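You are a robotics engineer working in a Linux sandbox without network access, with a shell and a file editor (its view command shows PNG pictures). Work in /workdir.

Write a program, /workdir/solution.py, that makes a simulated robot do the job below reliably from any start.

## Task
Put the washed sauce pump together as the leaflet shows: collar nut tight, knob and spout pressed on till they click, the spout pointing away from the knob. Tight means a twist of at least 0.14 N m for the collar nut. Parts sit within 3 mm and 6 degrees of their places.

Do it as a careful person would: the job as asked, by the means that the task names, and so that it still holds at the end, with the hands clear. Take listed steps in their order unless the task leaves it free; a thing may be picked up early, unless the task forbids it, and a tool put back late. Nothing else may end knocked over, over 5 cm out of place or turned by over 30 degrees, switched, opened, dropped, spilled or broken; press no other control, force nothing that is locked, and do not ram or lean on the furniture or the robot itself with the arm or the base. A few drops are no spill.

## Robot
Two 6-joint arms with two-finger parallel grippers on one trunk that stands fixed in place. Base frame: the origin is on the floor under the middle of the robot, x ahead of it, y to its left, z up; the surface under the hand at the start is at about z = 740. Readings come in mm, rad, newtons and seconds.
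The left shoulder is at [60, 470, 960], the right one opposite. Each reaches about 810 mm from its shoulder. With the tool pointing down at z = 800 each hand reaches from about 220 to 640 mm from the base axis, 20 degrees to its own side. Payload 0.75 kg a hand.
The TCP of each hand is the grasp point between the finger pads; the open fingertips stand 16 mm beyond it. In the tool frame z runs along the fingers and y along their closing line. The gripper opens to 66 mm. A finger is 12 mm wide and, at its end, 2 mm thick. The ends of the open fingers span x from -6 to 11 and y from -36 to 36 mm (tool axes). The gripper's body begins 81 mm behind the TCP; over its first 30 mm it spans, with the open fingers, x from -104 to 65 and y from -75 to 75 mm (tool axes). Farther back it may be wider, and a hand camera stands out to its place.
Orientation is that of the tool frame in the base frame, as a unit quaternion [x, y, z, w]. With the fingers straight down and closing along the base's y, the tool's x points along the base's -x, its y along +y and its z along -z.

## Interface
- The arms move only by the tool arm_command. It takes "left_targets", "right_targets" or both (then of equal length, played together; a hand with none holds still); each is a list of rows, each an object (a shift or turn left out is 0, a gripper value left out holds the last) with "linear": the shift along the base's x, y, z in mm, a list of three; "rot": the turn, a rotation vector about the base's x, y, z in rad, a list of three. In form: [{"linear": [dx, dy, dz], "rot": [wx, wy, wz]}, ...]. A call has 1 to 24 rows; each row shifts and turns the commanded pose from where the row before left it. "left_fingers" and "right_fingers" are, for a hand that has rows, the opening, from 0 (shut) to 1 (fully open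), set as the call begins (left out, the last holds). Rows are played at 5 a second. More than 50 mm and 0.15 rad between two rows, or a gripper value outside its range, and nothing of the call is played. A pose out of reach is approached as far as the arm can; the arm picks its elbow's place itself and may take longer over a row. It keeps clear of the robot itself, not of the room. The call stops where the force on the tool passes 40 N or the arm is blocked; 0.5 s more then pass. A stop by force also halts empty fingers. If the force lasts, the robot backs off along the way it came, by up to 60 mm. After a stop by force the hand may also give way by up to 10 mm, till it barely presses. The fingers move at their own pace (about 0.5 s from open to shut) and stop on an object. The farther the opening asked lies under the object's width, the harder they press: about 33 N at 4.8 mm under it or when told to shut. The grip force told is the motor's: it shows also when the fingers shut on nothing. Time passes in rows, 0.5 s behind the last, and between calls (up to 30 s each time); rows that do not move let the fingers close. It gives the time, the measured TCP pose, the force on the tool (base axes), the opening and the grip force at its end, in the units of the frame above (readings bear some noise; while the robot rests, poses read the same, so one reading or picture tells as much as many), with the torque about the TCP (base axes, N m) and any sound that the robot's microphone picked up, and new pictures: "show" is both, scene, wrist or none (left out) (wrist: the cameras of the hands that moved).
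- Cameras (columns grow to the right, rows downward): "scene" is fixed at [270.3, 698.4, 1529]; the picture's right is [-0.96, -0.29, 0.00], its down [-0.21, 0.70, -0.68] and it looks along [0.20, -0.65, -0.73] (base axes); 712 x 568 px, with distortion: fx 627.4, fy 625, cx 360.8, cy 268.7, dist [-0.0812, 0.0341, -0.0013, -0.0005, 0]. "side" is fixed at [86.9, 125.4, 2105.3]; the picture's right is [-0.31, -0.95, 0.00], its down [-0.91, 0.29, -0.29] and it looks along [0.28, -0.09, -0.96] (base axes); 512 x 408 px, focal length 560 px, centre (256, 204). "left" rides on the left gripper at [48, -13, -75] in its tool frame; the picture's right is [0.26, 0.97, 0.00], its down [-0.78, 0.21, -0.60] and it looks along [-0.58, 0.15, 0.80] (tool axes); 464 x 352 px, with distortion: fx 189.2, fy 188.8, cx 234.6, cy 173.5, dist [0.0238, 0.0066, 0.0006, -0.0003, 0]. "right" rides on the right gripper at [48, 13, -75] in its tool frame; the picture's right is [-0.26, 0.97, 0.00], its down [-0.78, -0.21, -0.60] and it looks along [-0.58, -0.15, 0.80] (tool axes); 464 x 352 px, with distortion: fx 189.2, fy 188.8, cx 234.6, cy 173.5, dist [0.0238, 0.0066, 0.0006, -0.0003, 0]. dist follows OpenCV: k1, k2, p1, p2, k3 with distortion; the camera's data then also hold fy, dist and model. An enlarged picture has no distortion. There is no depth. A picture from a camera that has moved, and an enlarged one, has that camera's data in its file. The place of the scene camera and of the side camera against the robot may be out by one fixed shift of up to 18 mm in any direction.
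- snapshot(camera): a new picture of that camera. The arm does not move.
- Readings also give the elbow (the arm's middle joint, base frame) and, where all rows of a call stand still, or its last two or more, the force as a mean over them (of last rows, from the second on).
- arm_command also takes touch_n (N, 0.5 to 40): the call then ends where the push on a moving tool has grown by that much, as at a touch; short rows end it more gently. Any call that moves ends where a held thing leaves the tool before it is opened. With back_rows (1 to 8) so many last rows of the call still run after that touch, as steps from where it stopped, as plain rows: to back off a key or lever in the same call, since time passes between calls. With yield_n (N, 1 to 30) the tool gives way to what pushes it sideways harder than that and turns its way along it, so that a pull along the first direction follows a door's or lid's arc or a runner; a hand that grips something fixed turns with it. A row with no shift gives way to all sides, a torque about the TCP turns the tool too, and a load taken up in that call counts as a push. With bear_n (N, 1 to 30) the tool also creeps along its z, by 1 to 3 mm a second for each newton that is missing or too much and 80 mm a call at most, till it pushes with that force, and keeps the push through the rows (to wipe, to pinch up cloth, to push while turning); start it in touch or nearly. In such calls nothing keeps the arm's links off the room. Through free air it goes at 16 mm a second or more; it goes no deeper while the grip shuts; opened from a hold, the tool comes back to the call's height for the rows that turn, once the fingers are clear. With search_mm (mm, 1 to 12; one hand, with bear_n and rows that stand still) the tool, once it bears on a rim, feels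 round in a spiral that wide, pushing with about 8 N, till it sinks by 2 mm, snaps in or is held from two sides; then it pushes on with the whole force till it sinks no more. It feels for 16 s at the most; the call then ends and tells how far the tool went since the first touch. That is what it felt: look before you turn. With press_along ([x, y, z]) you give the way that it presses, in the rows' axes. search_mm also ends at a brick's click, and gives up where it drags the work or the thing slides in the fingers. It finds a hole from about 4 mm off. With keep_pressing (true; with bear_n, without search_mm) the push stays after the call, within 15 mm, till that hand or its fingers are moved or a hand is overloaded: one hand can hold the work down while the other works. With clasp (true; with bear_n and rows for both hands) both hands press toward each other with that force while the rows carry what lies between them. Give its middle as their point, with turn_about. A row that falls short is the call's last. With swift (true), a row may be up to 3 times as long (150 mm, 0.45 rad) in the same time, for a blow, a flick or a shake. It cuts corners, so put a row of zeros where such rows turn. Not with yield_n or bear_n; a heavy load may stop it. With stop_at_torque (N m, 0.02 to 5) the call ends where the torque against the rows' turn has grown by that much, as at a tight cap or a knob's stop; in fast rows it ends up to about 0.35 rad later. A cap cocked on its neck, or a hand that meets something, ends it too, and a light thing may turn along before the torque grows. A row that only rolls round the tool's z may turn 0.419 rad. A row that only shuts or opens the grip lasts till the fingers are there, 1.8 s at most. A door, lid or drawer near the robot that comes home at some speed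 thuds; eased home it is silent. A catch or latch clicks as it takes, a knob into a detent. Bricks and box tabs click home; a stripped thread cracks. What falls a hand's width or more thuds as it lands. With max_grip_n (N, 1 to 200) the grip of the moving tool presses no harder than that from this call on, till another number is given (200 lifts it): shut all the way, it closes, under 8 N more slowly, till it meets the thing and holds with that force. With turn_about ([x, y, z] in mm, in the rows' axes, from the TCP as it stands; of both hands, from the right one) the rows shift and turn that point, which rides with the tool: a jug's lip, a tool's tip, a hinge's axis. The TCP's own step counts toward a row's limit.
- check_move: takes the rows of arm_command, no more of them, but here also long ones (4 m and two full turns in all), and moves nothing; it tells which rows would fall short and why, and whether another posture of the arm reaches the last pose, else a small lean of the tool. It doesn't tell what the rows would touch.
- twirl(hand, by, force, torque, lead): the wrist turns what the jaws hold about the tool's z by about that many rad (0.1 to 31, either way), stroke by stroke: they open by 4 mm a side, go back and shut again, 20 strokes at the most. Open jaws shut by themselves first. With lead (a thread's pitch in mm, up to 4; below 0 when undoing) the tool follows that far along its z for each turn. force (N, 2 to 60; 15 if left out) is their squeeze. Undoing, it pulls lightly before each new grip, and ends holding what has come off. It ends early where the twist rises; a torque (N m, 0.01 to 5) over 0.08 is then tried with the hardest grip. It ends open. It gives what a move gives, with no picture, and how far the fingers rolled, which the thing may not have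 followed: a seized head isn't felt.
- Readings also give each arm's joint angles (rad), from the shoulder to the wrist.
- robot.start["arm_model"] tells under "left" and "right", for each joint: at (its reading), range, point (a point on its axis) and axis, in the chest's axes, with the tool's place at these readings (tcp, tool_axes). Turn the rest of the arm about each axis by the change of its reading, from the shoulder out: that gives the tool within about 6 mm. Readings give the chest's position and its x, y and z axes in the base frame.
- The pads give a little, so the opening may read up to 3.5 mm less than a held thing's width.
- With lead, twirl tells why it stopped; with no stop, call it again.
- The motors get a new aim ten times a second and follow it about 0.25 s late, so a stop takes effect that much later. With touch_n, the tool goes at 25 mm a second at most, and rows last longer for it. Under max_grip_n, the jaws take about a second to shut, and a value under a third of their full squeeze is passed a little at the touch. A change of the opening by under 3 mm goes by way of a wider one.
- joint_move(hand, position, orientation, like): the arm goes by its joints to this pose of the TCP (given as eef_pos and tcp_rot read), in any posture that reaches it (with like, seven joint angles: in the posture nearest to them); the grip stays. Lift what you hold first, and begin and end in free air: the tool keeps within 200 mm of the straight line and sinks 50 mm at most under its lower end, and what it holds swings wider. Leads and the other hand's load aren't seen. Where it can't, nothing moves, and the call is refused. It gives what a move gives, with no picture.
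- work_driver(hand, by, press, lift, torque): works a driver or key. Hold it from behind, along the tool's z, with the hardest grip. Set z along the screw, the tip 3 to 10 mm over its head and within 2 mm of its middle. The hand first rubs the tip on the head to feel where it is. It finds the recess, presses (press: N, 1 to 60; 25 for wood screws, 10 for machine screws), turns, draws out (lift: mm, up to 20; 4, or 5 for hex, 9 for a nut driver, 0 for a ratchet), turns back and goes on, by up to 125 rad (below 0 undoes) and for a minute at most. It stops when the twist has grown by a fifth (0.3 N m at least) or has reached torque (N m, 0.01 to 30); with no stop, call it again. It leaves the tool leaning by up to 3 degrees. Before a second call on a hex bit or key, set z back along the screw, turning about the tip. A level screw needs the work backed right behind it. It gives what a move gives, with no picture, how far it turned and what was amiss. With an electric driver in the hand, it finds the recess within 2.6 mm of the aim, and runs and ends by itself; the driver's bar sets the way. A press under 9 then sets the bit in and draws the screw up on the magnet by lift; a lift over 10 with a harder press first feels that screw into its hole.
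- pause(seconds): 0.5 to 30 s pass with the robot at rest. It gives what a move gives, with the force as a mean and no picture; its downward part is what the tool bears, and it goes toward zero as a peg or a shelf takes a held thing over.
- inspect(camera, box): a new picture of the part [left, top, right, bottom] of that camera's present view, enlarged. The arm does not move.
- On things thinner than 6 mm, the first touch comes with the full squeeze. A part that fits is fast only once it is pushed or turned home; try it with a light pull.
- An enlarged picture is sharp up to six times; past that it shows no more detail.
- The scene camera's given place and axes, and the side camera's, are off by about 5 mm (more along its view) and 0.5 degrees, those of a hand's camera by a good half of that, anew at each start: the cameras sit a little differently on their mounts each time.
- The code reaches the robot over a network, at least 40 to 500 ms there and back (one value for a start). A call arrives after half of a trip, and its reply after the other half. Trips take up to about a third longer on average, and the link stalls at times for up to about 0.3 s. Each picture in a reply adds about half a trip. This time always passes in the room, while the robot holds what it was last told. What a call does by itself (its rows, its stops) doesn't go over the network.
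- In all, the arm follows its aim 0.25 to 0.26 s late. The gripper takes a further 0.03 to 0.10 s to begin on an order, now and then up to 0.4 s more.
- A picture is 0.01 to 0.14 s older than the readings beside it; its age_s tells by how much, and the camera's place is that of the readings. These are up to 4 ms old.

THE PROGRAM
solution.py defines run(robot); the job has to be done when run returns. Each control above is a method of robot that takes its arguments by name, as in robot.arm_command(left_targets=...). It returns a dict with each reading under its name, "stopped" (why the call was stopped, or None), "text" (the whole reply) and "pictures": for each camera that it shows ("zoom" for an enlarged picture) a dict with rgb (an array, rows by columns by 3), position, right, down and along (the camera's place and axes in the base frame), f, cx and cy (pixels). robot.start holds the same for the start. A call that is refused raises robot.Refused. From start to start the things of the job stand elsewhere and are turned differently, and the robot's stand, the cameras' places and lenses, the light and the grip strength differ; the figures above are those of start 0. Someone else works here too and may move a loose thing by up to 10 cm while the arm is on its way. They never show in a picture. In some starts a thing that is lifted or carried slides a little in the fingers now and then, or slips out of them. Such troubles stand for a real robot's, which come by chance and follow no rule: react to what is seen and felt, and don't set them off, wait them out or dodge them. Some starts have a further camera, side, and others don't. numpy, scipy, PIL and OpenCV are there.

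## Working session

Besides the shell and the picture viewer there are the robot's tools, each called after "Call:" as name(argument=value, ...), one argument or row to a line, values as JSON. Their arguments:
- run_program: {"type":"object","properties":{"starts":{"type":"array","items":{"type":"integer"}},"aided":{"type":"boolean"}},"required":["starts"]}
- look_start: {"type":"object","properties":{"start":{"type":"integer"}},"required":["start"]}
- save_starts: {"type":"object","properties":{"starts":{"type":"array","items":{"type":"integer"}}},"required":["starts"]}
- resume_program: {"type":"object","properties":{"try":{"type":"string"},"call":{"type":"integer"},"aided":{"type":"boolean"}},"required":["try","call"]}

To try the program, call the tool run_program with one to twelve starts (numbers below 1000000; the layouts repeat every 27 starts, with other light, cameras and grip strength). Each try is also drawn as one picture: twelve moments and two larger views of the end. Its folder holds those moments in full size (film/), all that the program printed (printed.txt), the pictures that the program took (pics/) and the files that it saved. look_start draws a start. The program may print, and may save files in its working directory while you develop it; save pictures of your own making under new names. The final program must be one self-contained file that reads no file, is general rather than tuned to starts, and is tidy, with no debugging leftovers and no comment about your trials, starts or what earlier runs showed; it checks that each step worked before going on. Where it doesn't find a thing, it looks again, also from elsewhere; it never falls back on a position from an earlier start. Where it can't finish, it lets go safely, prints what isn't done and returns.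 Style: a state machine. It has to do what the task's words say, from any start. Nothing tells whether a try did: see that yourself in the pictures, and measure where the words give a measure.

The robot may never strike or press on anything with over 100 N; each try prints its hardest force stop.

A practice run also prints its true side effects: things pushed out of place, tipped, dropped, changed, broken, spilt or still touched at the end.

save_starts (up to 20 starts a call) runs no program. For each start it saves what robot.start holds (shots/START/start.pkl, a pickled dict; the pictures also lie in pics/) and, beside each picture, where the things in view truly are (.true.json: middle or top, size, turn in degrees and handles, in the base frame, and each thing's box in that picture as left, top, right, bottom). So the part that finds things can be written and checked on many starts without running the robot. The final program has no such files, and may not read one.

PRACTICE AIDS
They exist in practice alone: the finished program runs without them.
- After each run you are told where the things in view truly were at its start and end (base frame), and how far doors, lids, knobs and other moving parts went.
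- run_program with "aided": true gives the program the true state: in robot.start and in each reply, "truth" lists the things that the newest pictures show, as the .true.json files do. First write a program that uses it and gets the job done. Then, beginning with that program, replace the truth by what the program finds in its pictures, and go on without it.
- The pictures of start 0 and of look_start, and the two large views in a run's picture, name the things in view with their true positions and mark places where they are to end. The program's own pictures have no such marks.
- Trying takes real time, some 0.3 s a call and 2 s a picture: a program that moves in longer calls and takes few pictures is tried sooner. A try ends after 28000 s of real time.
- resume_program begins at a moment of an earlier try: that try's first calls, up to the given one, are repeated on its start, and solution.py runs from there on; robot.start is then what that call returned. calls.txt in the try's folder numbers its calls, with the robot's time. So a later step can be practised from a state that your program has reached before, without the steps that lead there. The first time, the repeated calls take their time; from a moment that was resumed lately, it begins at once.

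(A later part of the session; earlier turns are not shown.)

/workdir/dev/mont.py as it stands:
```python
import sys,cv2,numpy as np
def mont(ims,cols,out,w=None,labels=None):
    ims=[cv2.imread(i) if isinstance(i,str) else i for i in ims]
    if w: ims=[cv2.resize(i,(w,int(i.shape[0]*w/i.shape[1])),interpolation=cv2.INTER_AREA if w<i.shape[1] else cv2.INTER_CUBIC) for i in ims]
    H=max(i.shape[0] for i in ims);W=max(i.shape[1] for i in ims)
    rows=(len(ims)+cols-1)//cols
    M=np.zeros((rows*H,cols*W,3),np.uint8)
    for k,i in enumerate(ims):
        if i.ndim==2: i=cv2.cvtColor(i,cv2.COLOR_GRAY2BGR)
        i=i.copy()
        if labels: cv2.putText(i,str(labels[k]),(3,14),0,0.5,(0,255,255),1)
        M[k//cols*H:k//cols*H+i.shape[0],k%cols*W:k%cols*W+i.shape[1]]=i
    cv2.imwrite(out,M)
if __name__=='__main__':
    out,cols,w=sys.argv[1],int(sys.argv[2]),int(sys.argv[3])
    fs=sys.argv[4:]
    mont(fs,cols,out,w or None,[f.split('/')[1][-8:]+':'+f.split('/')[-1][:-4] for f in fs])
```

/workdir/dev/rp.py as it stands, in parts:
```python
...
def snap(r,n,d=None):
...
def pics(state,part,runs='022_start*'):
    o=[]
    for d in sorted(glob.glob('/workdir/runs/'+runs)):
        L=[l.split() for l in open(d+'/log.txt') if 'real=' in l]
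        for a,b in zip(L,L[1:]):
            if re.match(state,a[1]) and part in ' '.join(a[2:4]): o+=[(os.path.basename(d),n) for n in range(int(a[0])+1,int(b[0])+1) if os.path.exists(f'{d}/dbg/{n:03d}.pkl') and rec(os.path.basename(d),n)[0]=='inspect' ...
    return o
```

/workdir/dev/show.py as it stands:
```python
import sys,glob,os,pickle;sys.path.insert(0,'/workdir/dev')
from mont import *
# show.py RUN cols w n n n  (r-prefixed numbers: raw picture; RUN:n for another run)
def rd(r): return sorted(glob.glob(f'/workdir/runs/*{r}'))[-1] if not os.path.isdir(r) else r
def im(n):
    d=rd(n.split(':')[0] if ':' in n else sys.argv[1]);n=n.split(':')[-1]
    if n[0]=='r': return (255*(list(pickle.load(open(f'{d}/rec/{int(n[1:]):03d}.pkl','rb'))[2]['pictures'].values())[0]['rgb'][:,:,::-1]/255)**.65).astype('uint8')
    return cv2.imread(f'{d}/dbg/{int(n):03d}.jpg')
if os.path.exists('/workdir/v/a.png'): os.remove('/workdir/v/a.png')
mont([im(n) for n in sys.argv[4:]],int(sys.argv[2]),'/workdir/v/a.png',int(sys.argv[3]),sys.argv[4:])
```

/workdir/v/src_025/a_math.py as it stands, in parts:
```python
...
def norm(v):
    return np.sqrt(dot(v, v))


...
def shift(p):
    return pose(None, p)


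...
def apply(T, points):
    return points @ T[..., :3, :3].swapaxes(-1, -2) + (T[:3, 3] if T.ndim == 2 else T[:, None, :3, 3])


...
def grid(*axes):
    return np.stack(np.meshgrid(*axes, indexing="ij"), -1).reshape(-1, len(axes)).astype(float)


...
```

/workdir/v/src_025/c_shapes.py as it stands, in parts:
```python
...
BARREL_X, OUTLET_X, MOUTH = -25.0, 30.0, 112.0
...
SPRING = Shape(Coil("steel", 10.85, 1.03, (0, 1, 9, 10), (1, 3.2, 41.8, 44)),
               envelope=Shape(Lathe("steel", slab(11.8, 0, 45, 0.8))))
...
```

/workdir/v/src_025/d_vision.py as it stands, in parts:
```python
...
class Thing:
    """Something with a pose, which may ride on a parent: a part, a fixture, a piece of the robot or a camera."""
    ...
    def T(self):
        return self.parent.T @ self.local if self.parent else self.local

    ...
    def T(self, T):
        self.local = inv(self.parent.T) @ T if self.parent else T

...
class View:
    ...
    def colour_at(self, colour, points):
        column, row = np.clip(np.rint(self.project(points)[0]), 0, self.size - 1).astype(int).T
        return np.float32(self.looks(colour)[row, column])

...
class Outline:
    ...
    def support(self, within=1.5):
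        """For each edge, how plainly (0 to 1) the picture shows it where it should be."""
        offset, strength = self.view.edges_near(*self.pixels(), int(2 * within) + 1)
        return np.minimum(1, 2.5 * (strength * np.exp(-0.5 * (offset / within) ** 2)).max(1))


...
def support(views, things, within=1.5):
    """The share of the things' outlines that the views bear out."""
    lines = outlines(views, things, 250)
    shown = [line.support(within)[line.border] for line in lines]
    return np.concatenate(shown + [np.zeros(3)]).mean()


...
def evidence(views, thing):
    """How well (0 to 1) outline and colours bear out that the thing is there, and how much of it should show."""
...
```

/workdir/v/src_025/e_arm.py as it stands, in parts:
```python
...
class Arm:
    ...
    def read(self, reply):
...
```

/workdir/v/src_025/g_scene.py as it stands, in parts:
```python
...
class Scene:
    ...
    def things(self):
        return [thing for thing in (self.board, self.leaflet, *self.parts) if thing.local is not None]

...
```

```bash
cd /workdir && cat src/a_math.py src/c_shapes.py; cat dev/ed.py dev/tb dev/lg
```

```text
import collections
import contextlib
import copy
import functools
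import itertools

import cv2
import numpy as np
from scipy.spatial import ConvexHull
from scipy.spatial.transform import Rotation

# ---------------------------------------------------------------- poses (mm, rad)

DEG = np.pi / 180
X, Y, Z = np.eye(3)


def norm(v):
    return np.sqrt(dot(v, v))


def unit(v):
    v = np.asarray(v, float)
    return v / np.maximum(norm(v), 1e-12)[..., None]


def dot(a, b):
    return np.einsum("...i,...i", a, b)


def angle(a, b):
    return np.arccos(np.clip(dot(unit(a), unit(b)), -1, 1))


def ramp(value, zero, one):
    return np.clip((value - zero) / (one - zero), 0, 1)


def pose(R=None, p=(0, 0, 0)):
    T = np.eye(4)
    T[:3, 3] = p
    if R is not None:
        T[:3, :3] = R
    return T


def shift(p):
    return pose(None, p)


def turn(w, about=(0, 0, 0)):
    """The motion that turns by the rotation vector w round a point."""
    R = cv2.Rodrigues(np.asarray(w, float))[0]
    return pose(R, about - R @ np.asarray(about, float))


def rotvec(T):
    return Rotation.from_matrix(T[..., :3, :3]).as_rotvec()


def inv(T):
    return np.linalg.inv(T)


def apply(T, points):
    return points @ T[..., :3, :3].swapaxes(-1, -2) + (T[:3, 3] if T.ndim == 2 else T[:, None, :3, 3])


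def nudge(T, step):
    """T shifted by step[:3] and turned round its own origin by step[3:]."""
    return shift(step[:3]) @ turn(step[3:], T[:3, 3]) @ T


def step_to(T, goal):
    return np.r_[goal[:3, 3] - T[:3, 3], rotvec(goal[:3, :3] @ T[:3, :3].T)]


def swing(a, b):
    """The smallest rotation vector that takes the direction a to b."""
    axis = np.cross(a, b)
    if norm(axis) < 1e-9:
        axis = np.cross(a, X if abs(unit(a)[0]) < 0.9 else Y)
    return unit(axis) * angle(a, b)


def spread(mm, degrees):
    """The information matrix of a pose that is known to so many mm and degrees."""
    return np.diag(np.r_[np.ones(3) * mm, np.ones(3) * degrees * DEG] ** -2.0)


def spread_at(T, frame, mm, degrees):
    """The same, with the mm and degrees taken along and round the axes of another frame."""
    A = np.kron(np.eye(2), frame[:3, :3].T)
    A[:3, 3:] = np.cross(frame[:3, 3] - T[:3, 3], frame[:3, :3].T)
    return A.T @ spread(mm, degrees) @ A


def about(axis, a):
    """Poses that turn by the angles a round the x, y or z axis (0, 1, 2)."""
    T = np.tile(np.eye(4), np.shape(a) + (1, 1))
    i, j = (axis + 1) % 3, (axis + 2) % 3
    T[..., i, i] = T[..., j, j] = np.cos(a)
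    T[..., j, i], T[..., i, j] = np.sin(a), -np.sin(a)
    return T


def round_z(n, degrees=360):
    return about(2, np.arange(n) * degrees * DEG / n)


def heading(v):
    return np.arctan2(v[..., 1], v[..., 0])


def grid(*axes):
    return np.stack(np.meshgrid(*axes, indexing="ij"), -1).reshape(-1, len(axes)).astype(float)


def thinned(rows, most):
    """At most so many of the rows, picked evenly but not at a steady stride."""
    return rows if len(rows) <= most else rows[np.sort((np.arange(most) * 0.618034 % 1 * len(rows)).astype(int))]
# ---------------------------------------------------------------- what the pump, its board and the hands look like

TABLE, BOARD_TOP = 740.0, 752.0
BARREL_X, OUTLET_X, MOUTH = -25.0, 30.0, 112.0
NUT_HOME, THREAD = 90.5, 3.0
JAR_FLOOR, JAR_RIM, LID_SKIRT = 8.0, 95.0, 7.0


def jar_guide(side, across, width, length):
    section = (0, JAR_FLOOR), (0, 12), (3.8, 21.7), (7.5, 19.5), (7.4, JAR_FLOOR)
    return Hull("cream", [((side * (width + u), v)[::-1 if across else 1]) + (z,)
                          for v in (-length, length) for u, z in section])


def finger_sides(z):
    """The inner and the outer face of a finger, from the side of the opening."""
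    return 0.1 + 0.1 * (16 - z), min(2.4 + 0.47 * (16 - z), 25)


def finger_shape(side):
    plates = ([(8, 16), (-1.5, 16), (20.5, -40), (9.5, -40)],
              [(5, 15), (-1.5, 16), (-21, -38), (-26, -52), (-17.5, -56), (-11, -38)],
              [(19.5, -40), (9.5, -40)] + arc((19.7, -51.5), 8.3, 50, -70, 5),
              [(-27, -54), (-20, -62), (-19, -78), (18, -78), (18, -58)])
    return Shape(*[Hull("black", [(x, side * y, z) for x, z in plate for y in finger_sides(z)], 2) for plate in plates])


def finger_balls():
    """Balls (x, y, z, radius) that fill one finger."""
    balls = []
    for z in 15, 12, 8, 3, -3, -10, -18, -28, -40, -52, -66:
        inner, outer = finger_sides(z)
        r, back, front = (outer - inner) / 2, max(-1.5 - 0.361 * (16 - z), -27), 8 + 0.26 * (16 - z)
        balls += [(x, inner + r, z, r) for x in np.linspace(back + r, front - r, 3)]
    return np.array(balls)


BOARD = Shape(Lathe("green", slab(2.5, -12, 0, 1.2), core=(137.2, 307), pitch=6),
              Lathe("green", tube(8.5, 14, 0, 22), (-85, -200, 0)), Lathe("green", tube(13.4, 17, 0, 7), (-85, 160, 0)),
              Lathe("green", slab(7.3, -1, 11.7, 1), (-85, 218, 0)),
              *[Lathe("green", tube(4, 6.3, 0, 9), (-85, y, 0)) for y in (-92, -145)])
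LEAFLET = Shape(Hull("white", [(x + t, y, z) for x, z in ((0, 0), (134, 265)) for t in (0, 1.5) for y in (-210, 210)], 12))
JAR = Shape(Lathe("cream", [(0, 0), (9.1, 0), (14, 4.9), (14, 93.5), (12.7, JAR_RIM), (9.8, JAR_RIM), (8.5, 93.5),
                            (8.5, JAR_FLOOR), (0, JAR_FLOOR)], core=(61, 36)),
            *[jar_guide(side, *size) for side in (-1, 1) for size in ((True, 19, 44), (False, 44, 19))])
BODY = Shape(Lathe("steel", slab(2, 0, 15, 1), core=(40.7, 16)),
             Lathe("steel", [(13.9, 15), (16, 15), (16, 84), (19.5, 84), (19.5, 87), (16, 87), (16, 110.5),
                             (14.5, MOUTH), (13.9, MOUTH)], (BARREL_X, 0, 0)),
             Lathe("steel", [(9.4, 15), (11.5, 15), (11.5, 110.5), (10, MOUTH), (9.4, MOUTH)], (OUTLET_X, 0, 0)))
LID = Shape(Lathe("steel", [(0, LID_SKIRT), (14.4, LID_SKIRT), (14.4, 10), (0, 10)], core=(61.6, 36.6)),
            *[box("steel", (x - 1.5, -17.3, 10), (x + 1.5, 17.3, 31.5)) for x in (-74, 74)],
            *[box("steel", (x - 1, -28, 0), (x + 1, 28, LID_SKIRT)) for x in (-65, 65)],
            *[box("steel", (-51.5, y - 1, 0), (51.5, y + 1, LID_SKIRT)) for y in (-39.5, 39.5)],
            holes=tuple(Lathe("steel", [(0, LID_SKIRT), (r, LID_SKIRT), (r, 10), (0, 10)], (x, 0, 0))
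                        for x, r in ((BARREL_X, 17), (OUTLET_X, 12.5))))
BALL = Shape(Lathe("red", [(0, -7)] + arc((0, 0), 7, -80, 80, 17) + [(0, 7)]))
SPRING = Shape(Coil("steel", 10.85, 1.03, (0, 1, 9, 10), (1, 3.2, 41.8, 44)),
               envelope=Shape(Lathe("steel", slab(11.8, 0, 45, 0.8))))
PLUNGER = Shape(Lathe("white", slab(12.4, 0, 13.8, 1.3)),
                Lathe("steel", [(0, 13.8), (5, 13.8), (5, 81.2), (3.8, 82), (3.8, 92.2), (2.4, 94), (0, 94)]))
NUT = Shape(Lathe("black", [(17, 0), (21, 0), (22.3, 1.4), (22.3, 25), (20.5, 27.8), (5.9, 27.8), (5.9, 24), (17, 24)]))
RING = Shape(Lathe("yellow", [(5.5, 1), (6.5, 0), (10.5, 0), (10.9, 0.4)] + tube(5.5, 10.9, 0, 12, 0.4, 1)[2:], pitch=2))
KNOB = Shape(Lathe("black", [(0, 12), (4, 12), (4, 1), (5, 0), (12, 0), (18, 5), (18, 18.2), (15, 22), (0, 22)]))
SPOUT = Shape(Lathe("white", [(0, 0), (6.7, 0), (8.2, 1.5), (8.2, 18), (12, 18), (12, 32), (9, 34), (0, 34)]),
              Pipe("white", bent([(0, 0, 30), (0, 0, 60), (62, 0, 60), (70, 0, 40)], (13.8, 8.8)), 6))
FINGERS = finger_shape(1), finger_shape(-1)
PALM = Shape(box("black", (-39, -76, -103), (26, 76, -78), 30), box("black", (-45, -32, -215), (32, 32, -103), 30),
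             box("black", (-114, -26, -132), (-43, 26, -88), 30), box("black", (26, -28, -100), (65, 28, -68), 30))
TRUNK = box("black", (-300, -700, 0), (182, 700, 836), 900)
FINGER_BALLS = finger_balls()
PALM_BALLS = np.array([(x, y, -91, 14) for x in (-8, 5) for y in np.linspace(-64, 64, 7)]
                      + [(x, y, -91, 14) for x in (-26, 14) for y in (-20, 20)]
                      + [(x, y, z, 17) for x, z in ((-98, -104), (-76, -115)) for y in (-11, 11)]
                      + [(-52, 0, -118, 14), (-26, 0, -115, 20), (34, 0, -92, 13), (52, -14, -81, 14), (52, 14, -81, 14)]
                      + [(0, 0, z, 33) for z in (-135, -165, -200)])
def sub(f,*pairs):
    f='/workdir/'+(f if '/' in f else f'src/{f}.py');s=open(f).read()
    for a,b in zip(pairs[::2],pairs[1::2]):
        assert a in s,(f,a);s=s.replace(a,b)
    open(f,'w').write(s)
def cut(f,a,b,new):
    "replace from a up to (not including) b; b None: to the end"
    f='/workdir/'+(f if '/' in f else f'src/{f}.py');s=open(f).read();i=s.index(a);j=len(s) if b is None else s.index(b,i+1)
    open(f,'w').write(s[:i]+new+s[j:])
#!/bin/bash
# troubles of runs
for d in /workdir/runs/$1*; do echo "== $(basename $d) $(grep real= $d/log.txt | tail -1)"; /workdir/dev/lg $(basename $d) | grep -E "TROUBLE|true |${2:-ZZZ}" | cut -c1-${W:-130} | awk '/ true /{if(p)print "   "$0;p=0;next}{print;p=/TROUBLE/}'; done
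#!/bin/bash
# lg RUN from to [grep -v pattern]
d=$(ls -d /workdir/runs/*$1 | tail -1)
awk -v a=${2:-0} -v b=${3:-99999} '{if($1~/^[0-9]+$/)n=$1} n>=a&&n<=b' $d/log.txt | sed 's/  */ /g;s/\.0,/,/g;s/\[ /[/g;s/ \]/]/g;s/ real=.*//' | grep -Ev "${4:-ZZZZ}" | cut -c1-${W:-200}
```

```bash
cd /workdir && cat > v/t_sp.py <<'E'
exec(open('/workdir/dev/ov.py').read())
for part in 'spring','ball':
  for r,n in pics('CHECK',part,'02[235]_start*'):
    v=snap(r,n);b=v.things['pump body']
    for x in ([BARREL_X] if part=='spring' else [BARREL_X,OUTLET_X]):
        m=apply(b.T,np.array([x,0,MOUTH]));e=v.eye.T[:3,3]-m
        if norm(e[:2])<25 or part=='spring':
            sp=Thing(SPRING,b.T@shift((BARREL_X,0,MOUTH-86)));v.screens=[t for t in v.screens if t.name!='spring']
            print(part[0],r[1:3],r[9:],n,e.round().astype(int),'%.2f %.2f %.2f'%(support([v],[sp],1.2),v.colour_at("red", m + grid(*[np.arange(-8, 8.1,.5)] * 2, [0])).mean(),support([v],[b])),end=' | ')
E
python3 v/t_sp.py
```

```text
s 22 27 347 [  1   0 129] 0.83 0.32 0.92 | s 22 28 199 [  1   0 132] 0.74 0.44 0.72 | s 22 30 199 [ -4   2 130] 0.75 0.42 0.81 | s 22 34 250 [  0   1 130] 0.74 0.42 0.71 | s 22 41 323 [ -1   2 128] 0.71 0.37 0.61 | s 22 45 285 [-13  15 129] 0.63 0.28 0.70 | s 22 46 272 [ -2  -2 133] 0.78 0.39 0.76 | s 23 31 258 [ -3  -1 131] 0.69 0.34 0.73 | s 23 33 276 [ -3   0 134] 0.78 0.37 0.74 | s 23 35 373 [-57  68 115] 0.00 0.00 0.81 | s 23 36 199 [  1   0 133] 0.74 0.43 0.64 | s 23 37 369 [  0   0 132] 0.76 0.43 0.70 | s 23 38 231 [ -1   1 130] 0.68 0.38 0.69 | s 23 39 329 [  0   1 137] 0.66 0.48 0.76 | s 23 40 229 [ -1   0 125] 0.72 0.42 0.71 | s 25 42 445 [ -3   3 127] 0.79 0.37 0.84 | s 25 44 216 [  2   0 132] 0.75 0.41 0.84 | s 25 59 416 [  1  -3 131] 0.75 0.42 0.72 | s 25 66 333 [ -1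   3 129] 0.71 0.46 0.72 | s 25 70 188 [  1  -1 129] 0.78 0.45 0.86 | b 22 27 283 [  1  -2 131] 0.27 0.19 0.89 | b 22 27 313 [ -2   4 129] 0.25 0.34 0.82 | b 22 28 129 [  3   8 169] 0.33 0.38 0.56 | b 22 28 160 [ -1   1 129] 0.32 0.40 0.70 | b 22 30 140 [ -2   2 129] 0.25 0.41 0.83 | b 22 30 169 [  0   4 130] 0.26 0.39 0.77 | b 22 34 180 [ 12  -2 170] 0.25 0.41 0.75 | b 22 34 209 [  0   1 129] 0.19 0.38 0.79 | b 22 41 259 [ -1   0 131] 0.23 0.37 0.73 | b 22 41 288 [ -1  -1 129] 0.16 0.38 0.83 | b 22 43 144 [ -2  -2 128] 0.13 0.38 0.88 | b 22 43 177 [  1   1 132] 0.00 0.36 0.70 | b 22 45 213 [  0  -1 128] 0.13 0.42 0.71 | b 22 45 246 [  4   1 130] 0.13 0.38 0.57 | b 22 46 209 [ -2   1 129] 0.15 0.28 0.75 | b 22 46 236 [ 12   3 169] 0.14 0.38 0.76 | b 23 31 189 [  0   0 130] 0.24 0.37 0.89 | b 23 31 221 [ -1   1 131] 0.27 0.38 0.74 | b 23 33 198 [ -2   1 129] 0.13 0.37 0.70 | b 23 33 231 [ -1   3 128] 0.10 0.37 0.70 | b 23 35 305 [  0  -2 129] 0.12 0.39 0.79 | b 23 35 339 [  1   2 129] 0.00 0.36 0.64 | b 23 36 157 [ -1  -1 128] 0.11 0.37 0.75 | b 23 37 289 [  4   6 169] 0.31 0.38 0.81 | b 23 37 320 [  0  -1 128] 0.06 0.35 0.74 | b 23 38 168 [  0  -1 130] 0.11 0.37 0.73 | b 23 38 198 [  1   1 132] 0.00 0.35 0.74 | b 23 39 251 [  0  -1 130] 0.16 0.37 0.72 | b 23 40 158 [ -2   0 132] 0.03 0.41 0.79 | b 23 40 193 [  0   1 128] 0.21 0.36 0.77 | b 25 42 376 [ -3  -4 131] 0.24 0.46 0.84 | b 25 42 404 [ -3   2 124] 0.17 0.37 0.89 | b 25 44 148 [  0   0 130] 0.15 0.32 0.77 | b 25 44 179 [  1   0 128] 0.00 0.39 0.68 | b 25 59 213 [  1   1 129] 0.15 0.38 0.69 | b 25 59 242 [  0   1 132] 0.16 0.36 0.71 | b 25 66 254 [  2  -3 133] 0.22 0.34 0.85 | b 25 68 348 [  2   2 143] 0.27 0.39 0.80 | b 25 68 406 [  5 -17 126] 0.00 0.00 0.61 | b 25 68 498 [ -1   2 129] 0.09 0.00 0.72 | b 25 68 588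 [  0  -1 129] 0.14 0.00 0.70 | b 25 68 678 [ -2   0 132] 0.13 0.00 0.73 | b 25 68 768 [ -1  -1 132] 0.09 0.00 0.68 | b 25 68 858 [ -5  -1 139] 0.08 0.00 0.59 | b 25 68 948 [ -2   4 133] 0.10 0.00 0.67 | b 25 70 122 [  7  -5 175] 0.24 0.29 0.79 | b 25 70 152 [  1   0 131] 0.31 0.39 0.70 | 
```

```bash
cd /workdir && dev/lg 023_start35 360 378; dev/lg 025_start68 385 410; python3 dev/show.py 023_start35 3 1200 372 373 r373
```

```text
360 gauge 77 85 89 75 [-0.3 -0. 0.8] [0.4 -0. 0.8] miss [-1.7 -0.7 -21.5][-0.2 0.5 0.6]
360 PUT spring left t=896
361 settle 1 [-0. 0.2 -0.8]
363 gauge 77 82 82 73 [-1.1 -0.4 0.1] [-0.4 0.3 -1.5] miss [1.2 0.9 -0.8][0.5 -0.4 1.1]
364 settle 1 [0.3 -0.6 1.3]
366 gauge 77 79 84 75 [0.3 -0.2 -0.7] [-0. -0.1 -0.4] miss [0.3 -0.4 2.][-0.1 -0.2 0.5]
367 stir [-0.6 -0.6 1.5] F [2.4 -2.7 -2.1]
368 lower 0.00 F [-0.1 -2.1 2.6]
369 grip 38.90 0.10 [0.3 0.3 -0.3] F [-0.6 -1.4 2.5]
370 CHECK spring left t=919
372 orient 0.87 [-1. 1. -0.3][-0.4 0.2 -0.1] at [522. 16. 900.] pitch -30
372 track jar 0.90 [-0.4 0.9 0.1][0.1 0.1 0.4]
373 track jar 0.89 [0.4 -0.8 -0.5][-0.3 0.2 -0.4]
373 inside 0.00 0.81
373 TRUE [575, -50, 799.0] -90.00 | body [0 2] z760 t0 y-89 | lid [0 1] z840 t0 y-89 | ball [-1 25] z776 t111 y-34 | ball [0 -30] z830 t38 y-66 | spring [-1 25] z786 t0 y172
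373 NEXT_STEP spring left t=925
373 MAKE_ROOM plunger left t=925
373 PLAN plunger left t=925
373 pick 1.96 right 10
373 true [398 118 799] t0 y28 mine [401. 108. 799.]
373 APPROACH plunger left t=925
386 gauge 92 0 37 57 [3. -0. -1.4] [-0.5 1.4 1.9] miss [-4.5 0.6 1.1][0.5 -1.3 -1.9]
389 settle 3 [0.3 2.3 1.2]
391 gauge 88 0 31 56 [5.3 4.9 -1.] [-0.3 -3. -0.2] miss [-4.9 -2.6 2.3][0.8 2.6 0.4]
394 settle 3 [0. -1.7 -0.3]
396 gauge 91 0 42 41 [-1.4 -3.9 -3.] [-0.8 3.1 0.4] miss [1.4 2.3 2.7][0.9 -3. -0.5]
398 settle 2 [1.7 0.3 2.8]
400 gauge 92 0 40 49 [1.7 1.7 6.7] [-0.9 -0.7 0.1] miss [0. -1.5 -3.8][1. 0.5 -0.4]
401 lower 6.17 F [3.2 2.7 10.]
402 ! heard: thud
402 grip 29.50 0.10 [-2.8 -2.5 -7.6] F [1.6 1.9 5.5]
403 CHECK ball right t=917
405 orient 0.53 [1.1 -0.7 -0.4][-0. 0.7 -0.] at [537. -45. 902.] pitch -36
405 track jar 0.55 [-6.2 4.7 -0.7][-1.1 0.7 1.1]
405 track jar 0.68 [-4.4 15.1 0.2][-0.6 -1. 1.4]
406 track jar 0.63 [-1.4 -1.9 1.3][0.2 0.3 0.]
406 inside 0.00 0.66
406 TROUBLE the ball doesn't sit in its place
406 true [544 -81 767] t40 y-152 [519 4 787] t125 y-30 mine None
406 TRUE [520, -21, 799.0] -88.00 | body [0 1] z760 t0 y-89 | ball [24 -60] z756 t40 y-152 | ball [-1 25] z777 t125 y-30
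406 RECOVER ball right t=918
407 SURVEY ball right t=925
```

View /workdir/v/a.png

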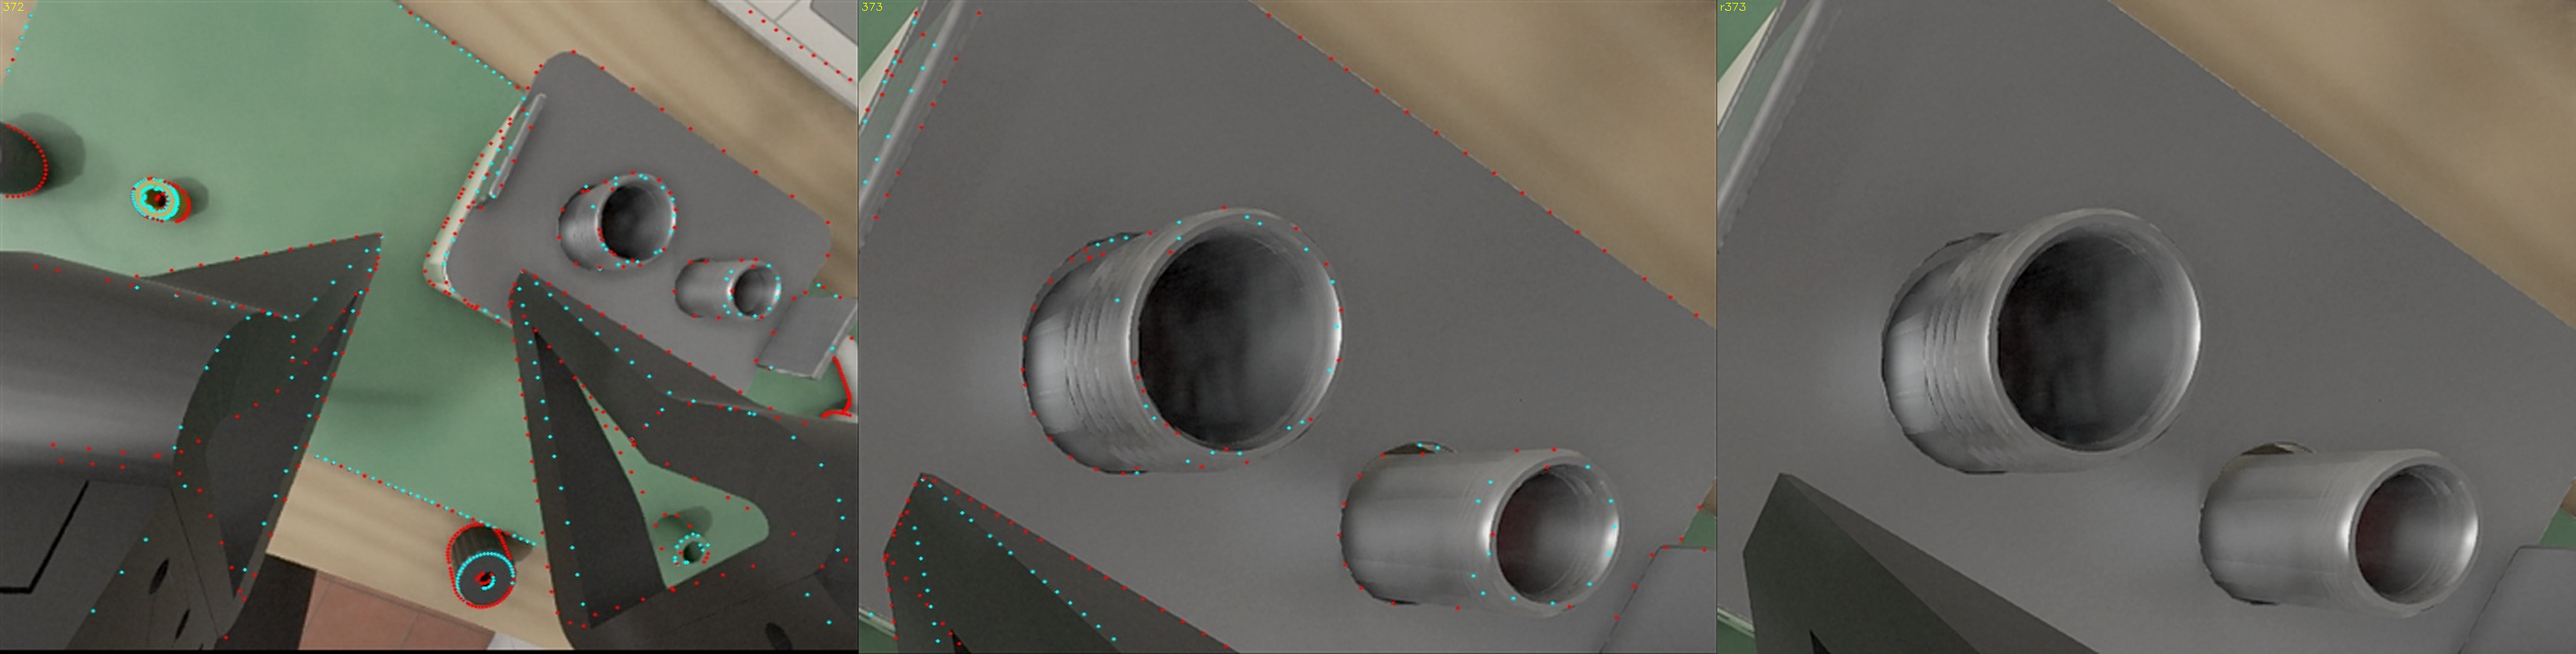

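```bash
cd /workdir && cat > v/t_sit.py <<'E'
exec(open('/workdir/dev/ov.py').read())
for part in 'pump body','lid','plunger','collar nut','knob','spout':
  o={}
  for r,n in pics('CHECK',part,'02[235]_start*'):
    v=snap(r,n)
    if part not in v.things: o.setdefault(r[1:3]+'_'+r[9:],[]).append('-');continue
    t=v.things[part]
    o.setdefault(r[1:3]+'_'+r[9:],[]).append('%d/%d'%(100*support([v],[t]),100*evidence([v],t)[0]))
  print(part,' | '.join(k+' '+' '.join(x) for k,x in o.items()))
E
python3 v/t_sit.py; sed -n 150,240p src/b_solids.py
```

```text
pump body 22_27 73/60 62/39 | 22_28 60/42 74/60 | 22_30 54/34 69/53 | 22_34 59/33 54/43 | 22_41 55/36 81/65 | 22_43 56/38 84/67 | 22_45 53/33 56/41 | 22_46 69/49 76/57 | 23_31 49/32 87/71 | 23_33 63/38 52/41 | 23_35 64/43 74/58 | 23_36 56/38 68/52 | 23_37 70/54 60/35 | 23_38 67/47 66/52 | 23_39 75/61 71/42 | 23_40 51/33 69/55 | 25_42 56/40 65/53 | 25_44 54/27 80/62 | 25_59 63/38 87/72 | 25_66 72/46 85/56 | 25_68 60/40 76/60 | 25_70 71/50 76/48
lid 22_27 87/75 80/65 | 22_28 78/65 72/59 | 22_30 74/62 90/73 | 22_34 77/62 91/73 | 22_41 52/34 84/70 | 22_43 84/69 91/75 | 22_45 88/71 70/57 | 22_46 80/66 81/68 | 23_31 80/64 81/66 | 23_33 84/71 81/62 | 23_35 82/68 91/75 | 23_36 76/59 80/68 | 23_37 82/68 73/58 | 23_38 79/55 77/62 | 23_39 86/69 71/54 | 23_40 69/49 80/63 | 25_42 66/55 36/29 24/18 34/27 | 25_44 84/71 79/64 | 25_59 82/68 80/66 | 25_66 40/34 36/26 37/28 24/17 | 25_68 68/56 49/38 36/24 46/36 | 25_70 87/73 75/60
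plunger 22_27 60/48 85/68 | 22_28 57/44 81/64 | 22_30 49/39 49/46 | 22_34 61/49 87/68 | 22_41 64/50 86/70 | 22_45 79/66 80/64 | 22_46 84/68 64/51 | 23_31 76/64 81/57 | 23_33 78/69 72/58 | 23_35 70/57 80/69 | 23_36 77/67 88/71 | 23_37 68/55 79/63 | 23_38 48/38 70/56 | 23_39 71/57 58/43 | 23_40 61/48 65/50 | 25_42 69/55 85/66 | 25_44 66/54 81/66 | 25_59 66/54 91/72 | 25_66 62/44 51/40 | 25_70 72/59 79/63
collar nut 22_27 34/27 48/39 87/74 84/71 86/72 | 22_28 51/39 28/23 85/72 72/61 91/77 | 22_30 50/40 45/35 85/71 81/66 75/60 | 22_34 31/25 60/48 87/74 84/72 91/76 | 22_41 44/34 31/26 78/61 68/56 72/57 | 22_45 32/27 32/27 70/57 91/75 79/66 | 22_46 37/32 50/40 77/63 81/68 69/58 | 23_31 32/27 37/30 69/52 84/66 77/64 | 23_33 40/33 28/23 78/64 72/60 68/55 | 23_35 29/24 31/25 83/70 85/72 72/62 | 23_36 32/27 30/25 84/70 68/58 78/65 | 23_37 35/29 34/27 66/52 84/70 41/32 | 23_38 43/34 46/36 92/79 92/78 82/68 | 23_39 37/30 31/26 89/74 77/64 85/72 | 23_40 25/21 52/39 81/64 84/66 76/62 | 25_42 26/20 21/15 17/14 | 25_44 39/30 26/22 87/73 83/69 85/72 | 25_59 44/34 32/27 88/74 80/66 83/70 | 25_66 30/4 39/10 24/19 | 25_70 42/34 27/23 88/73 83/69 59/48
knob 22_27 92/83 94/84 | 22_28 80/72 91/82 | 22_30 83/74 93/84 | 22_34 88/79 92/83 | 22_41 87/78 85/77 | 22_45 87/79 72/59 | 22_46 85/76 76/68 | 23_31 78/69 90/81 | 23_33 62/53 91/82 | 23_35 93/84 92/83 | 23_36 90/80 88/80 | 23_37 76/64 87/78 | 23_38 87/78 92/83 | 23_39 47/40 94/84 | 23_40 88/79 77/64 | 25_44 91/81 94/85 | 25_59 91/82 92/83 | 25_70 46/42 95/85
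spout 22_27 76/67 78/63 | 22_28 67/60 72/60 | 22_30 76/66 57/45 | 22_34 56/47 69/55 | 22_41 66/58 75/59 | 22_45 77/67 23/18 | 22_46 69/59 19/16 | 23_31 66/58 76/62 | 23_33 0/0 80/68 | 23_35 65/56 18/13 | 23_36 56/0 58/49 | 23_37 54/47 35/28 | 23_38 69/62 64/50 | 23_40 73/65 73/59 | 25_44 73/65 84/68 | 25_59 67/59 85/71 | 25_70 0/0 72/64
        hull, edges, skin = self.hull, [], []
        for face, corners in enumerate(hull.points[hull.simplices]):
            normal = hull.equations[face, :3]
            for k, other in enumerate(hull.neighbors[face]):
                a, b = corners[k - 2], corners[k - 1]
                n = int(norm(b - a) / self.pitch) + 1
                if other > face and normal @ hull.equations[other, :3] < 0.9999:
                    edges += [np.r_[a + (b - a) * (i + 0.5) / n, (b - a) / n, normal, hull.equations[other, :3]]
                              for i in range(n)]
            area = norm(np.cross(*(corners[1:] - corners[0]))) / 2
            n = int(area / self.pitch ** 2) + 1
            uv = np.outer(np.arange(1, n + 1), (0.7549, 0.5698)) % 1
            uv = np.where(uv.sum(1, keepdims=True) > 1, 1 - uv, uv)
            skin += [np.r_[p, normal, area / n] for p in corners[0] + uv @ (corners[1:] - corners[0])]
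        return np.array(edges), np.array(skin)


def box(colour, low, high, pitch=3.0):
    return Hull(colour, list(itertools.product(*zip(low, high))), pitch)


class Shape:
    """Solids joined, less some holes. Open work has an envelope, as which it shows from afar."""

    def __init__(self, *solids, holes=(), envelope=None):
        self.solids, self.holes, self.envelope = solids, holes, envelope
        edges, skin, colours = [], [], []
        for solid in solids + holes:
            e, s = solid.features()
            if solid in holes:
                s = s[abs(s[:, 5]) < 0.5]
                e[:, [6, 7, 9, 10]] *= -1
                s[:, 3:5] *= -1
            else:
                e, s = e[abs(self.distance(e[:, :3])) < 0.45], s[self.distance(s[:, :3] + s[:, 3:6]) > 0.3]
                s = s[self.distance(s[:, :3]) < 0.5]
            edges.append(e)
            skin.append(s)
            colours += [solid.colour] * len(s)
        self.edge, self.way, self.left, self.right = np.hsplit(np.vstack(edges), 4)
        self.crease = dot(self.left, self.right) < np.cos(40 * DEG)
        self.skin, self.normal, area = np.hsplit(np.vstack(skin), [3, 6])
        self.area, self.colour = area[:, 0], np.array(colours)
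        self.skin_level, self.levels = dot(self.normal, self.skin), (dot(self.left, self.edge), dot(self.right, self.edge))
        self.touch = np.vstack([thinned(self.edge[ConvexHull(self.edge).vertices], 250), thinned(self.edge, 250)])
        self.low, self.high = np.min([s.low for s in solids], 0), np.max([s.high for s in solids], 0)
        self.middle, self.radius = (self.low + self.high) / 2, norm(self.edge - (self.low + self.high) / 2).max()

    def distance(self, points):
        d = np.min([solid.distance(points) for solid in self.solids], 0)
        for hole in self.holes:
            d = np.maximum(d, hole.high[0] - hole.at[0] - norm(points[..., :2] - hole.at[:2]))
        return d

    def hides(self, points, eye, margin):
        """Which points lie behind the shape, grown by the margin, as seen from the eye."""
        hidden = np.zeros(len(points), bool)
        length, way = norm(eye - points), unit(eye - points) + 1e-9
        for solid in self.solids:
            a, b = (solid.low - margin - points) / way, (solid.high + margin - points) / way
            enter, leave = np.maximum(np.minimum(a, b).max(1), 0), np.minimum(np.maximum(a, b).min(1), length)
            hit = np.flatnonzero((leave > enter) & ~hidden)
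            if len(hit):
                n = int(np.clip((leave - enter)[hit].max() / 1.2, 3, 60))
                t = enter[hit, None] + (leave - enter)[hit, None] * (np.arange(n) + 0.5) / n
                ray = points[hit, None] + t[..., None] * way[hit, None]
                hidden[hit] = ((self if self.holes else solid).distance(ray) < margin).any(1)
        return hidden

    def outline(self, eye, most):
        """Indices of the edges that show from the eye, and which of them border on what lies behind."""
        a, b = self.left @ eye > self.levels[0], self.right @ eye > self.levels[1]
        found = np.flatnonzero((a != b) | (a & self.crease))
        sight, way = eye - self.edge[found], self.way[found]
        reach = np.cumsum(np.sqrt(abs(dot(way, way) - dot(way, unit(sight)) ** 2)) / norm(sight))
        found = found[np.unique(np.searchsorted(reach, np.linspace(0, reach[-1], most, endpoint=False)))]
        return found, (a != b)[found]

    def front(self, eye, most):
        """Indices of skin points that face the eye, spread evenly over what it sees."""
        shown = np.cumsum(self.area * np.maximum(self.normal @ eye - self.skin_level, 0))
        return np.searchsorted(shown, np.sort(np.arange(1, most + 1) * 0.618034 % 1) * shown[-1])

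    @functools.cache
    def aspect(self, way):
        """From far off in a direction: points on, along, just outside and inside the outline, with the colours."""
        eye = 900 * unit(np.add(way, (0.11, 0.13, 0.17)))
        (edge, border), skin = self.outline(eye, 120), self.front(eye, 24)
        edge = np.resize(thinned(edge[border & ~self.hides(self.edge[edge], eye, -0.4)], 40), 40)
        rim, out = self.edge[edge], unit(self.left[edge] + self.right[edge])
        return np.vstack([rim, rim + 0.1 * self.way[edge], rim[::2] + 5 * out[::2], self.skin[skin]]), self.colour[skin]
```

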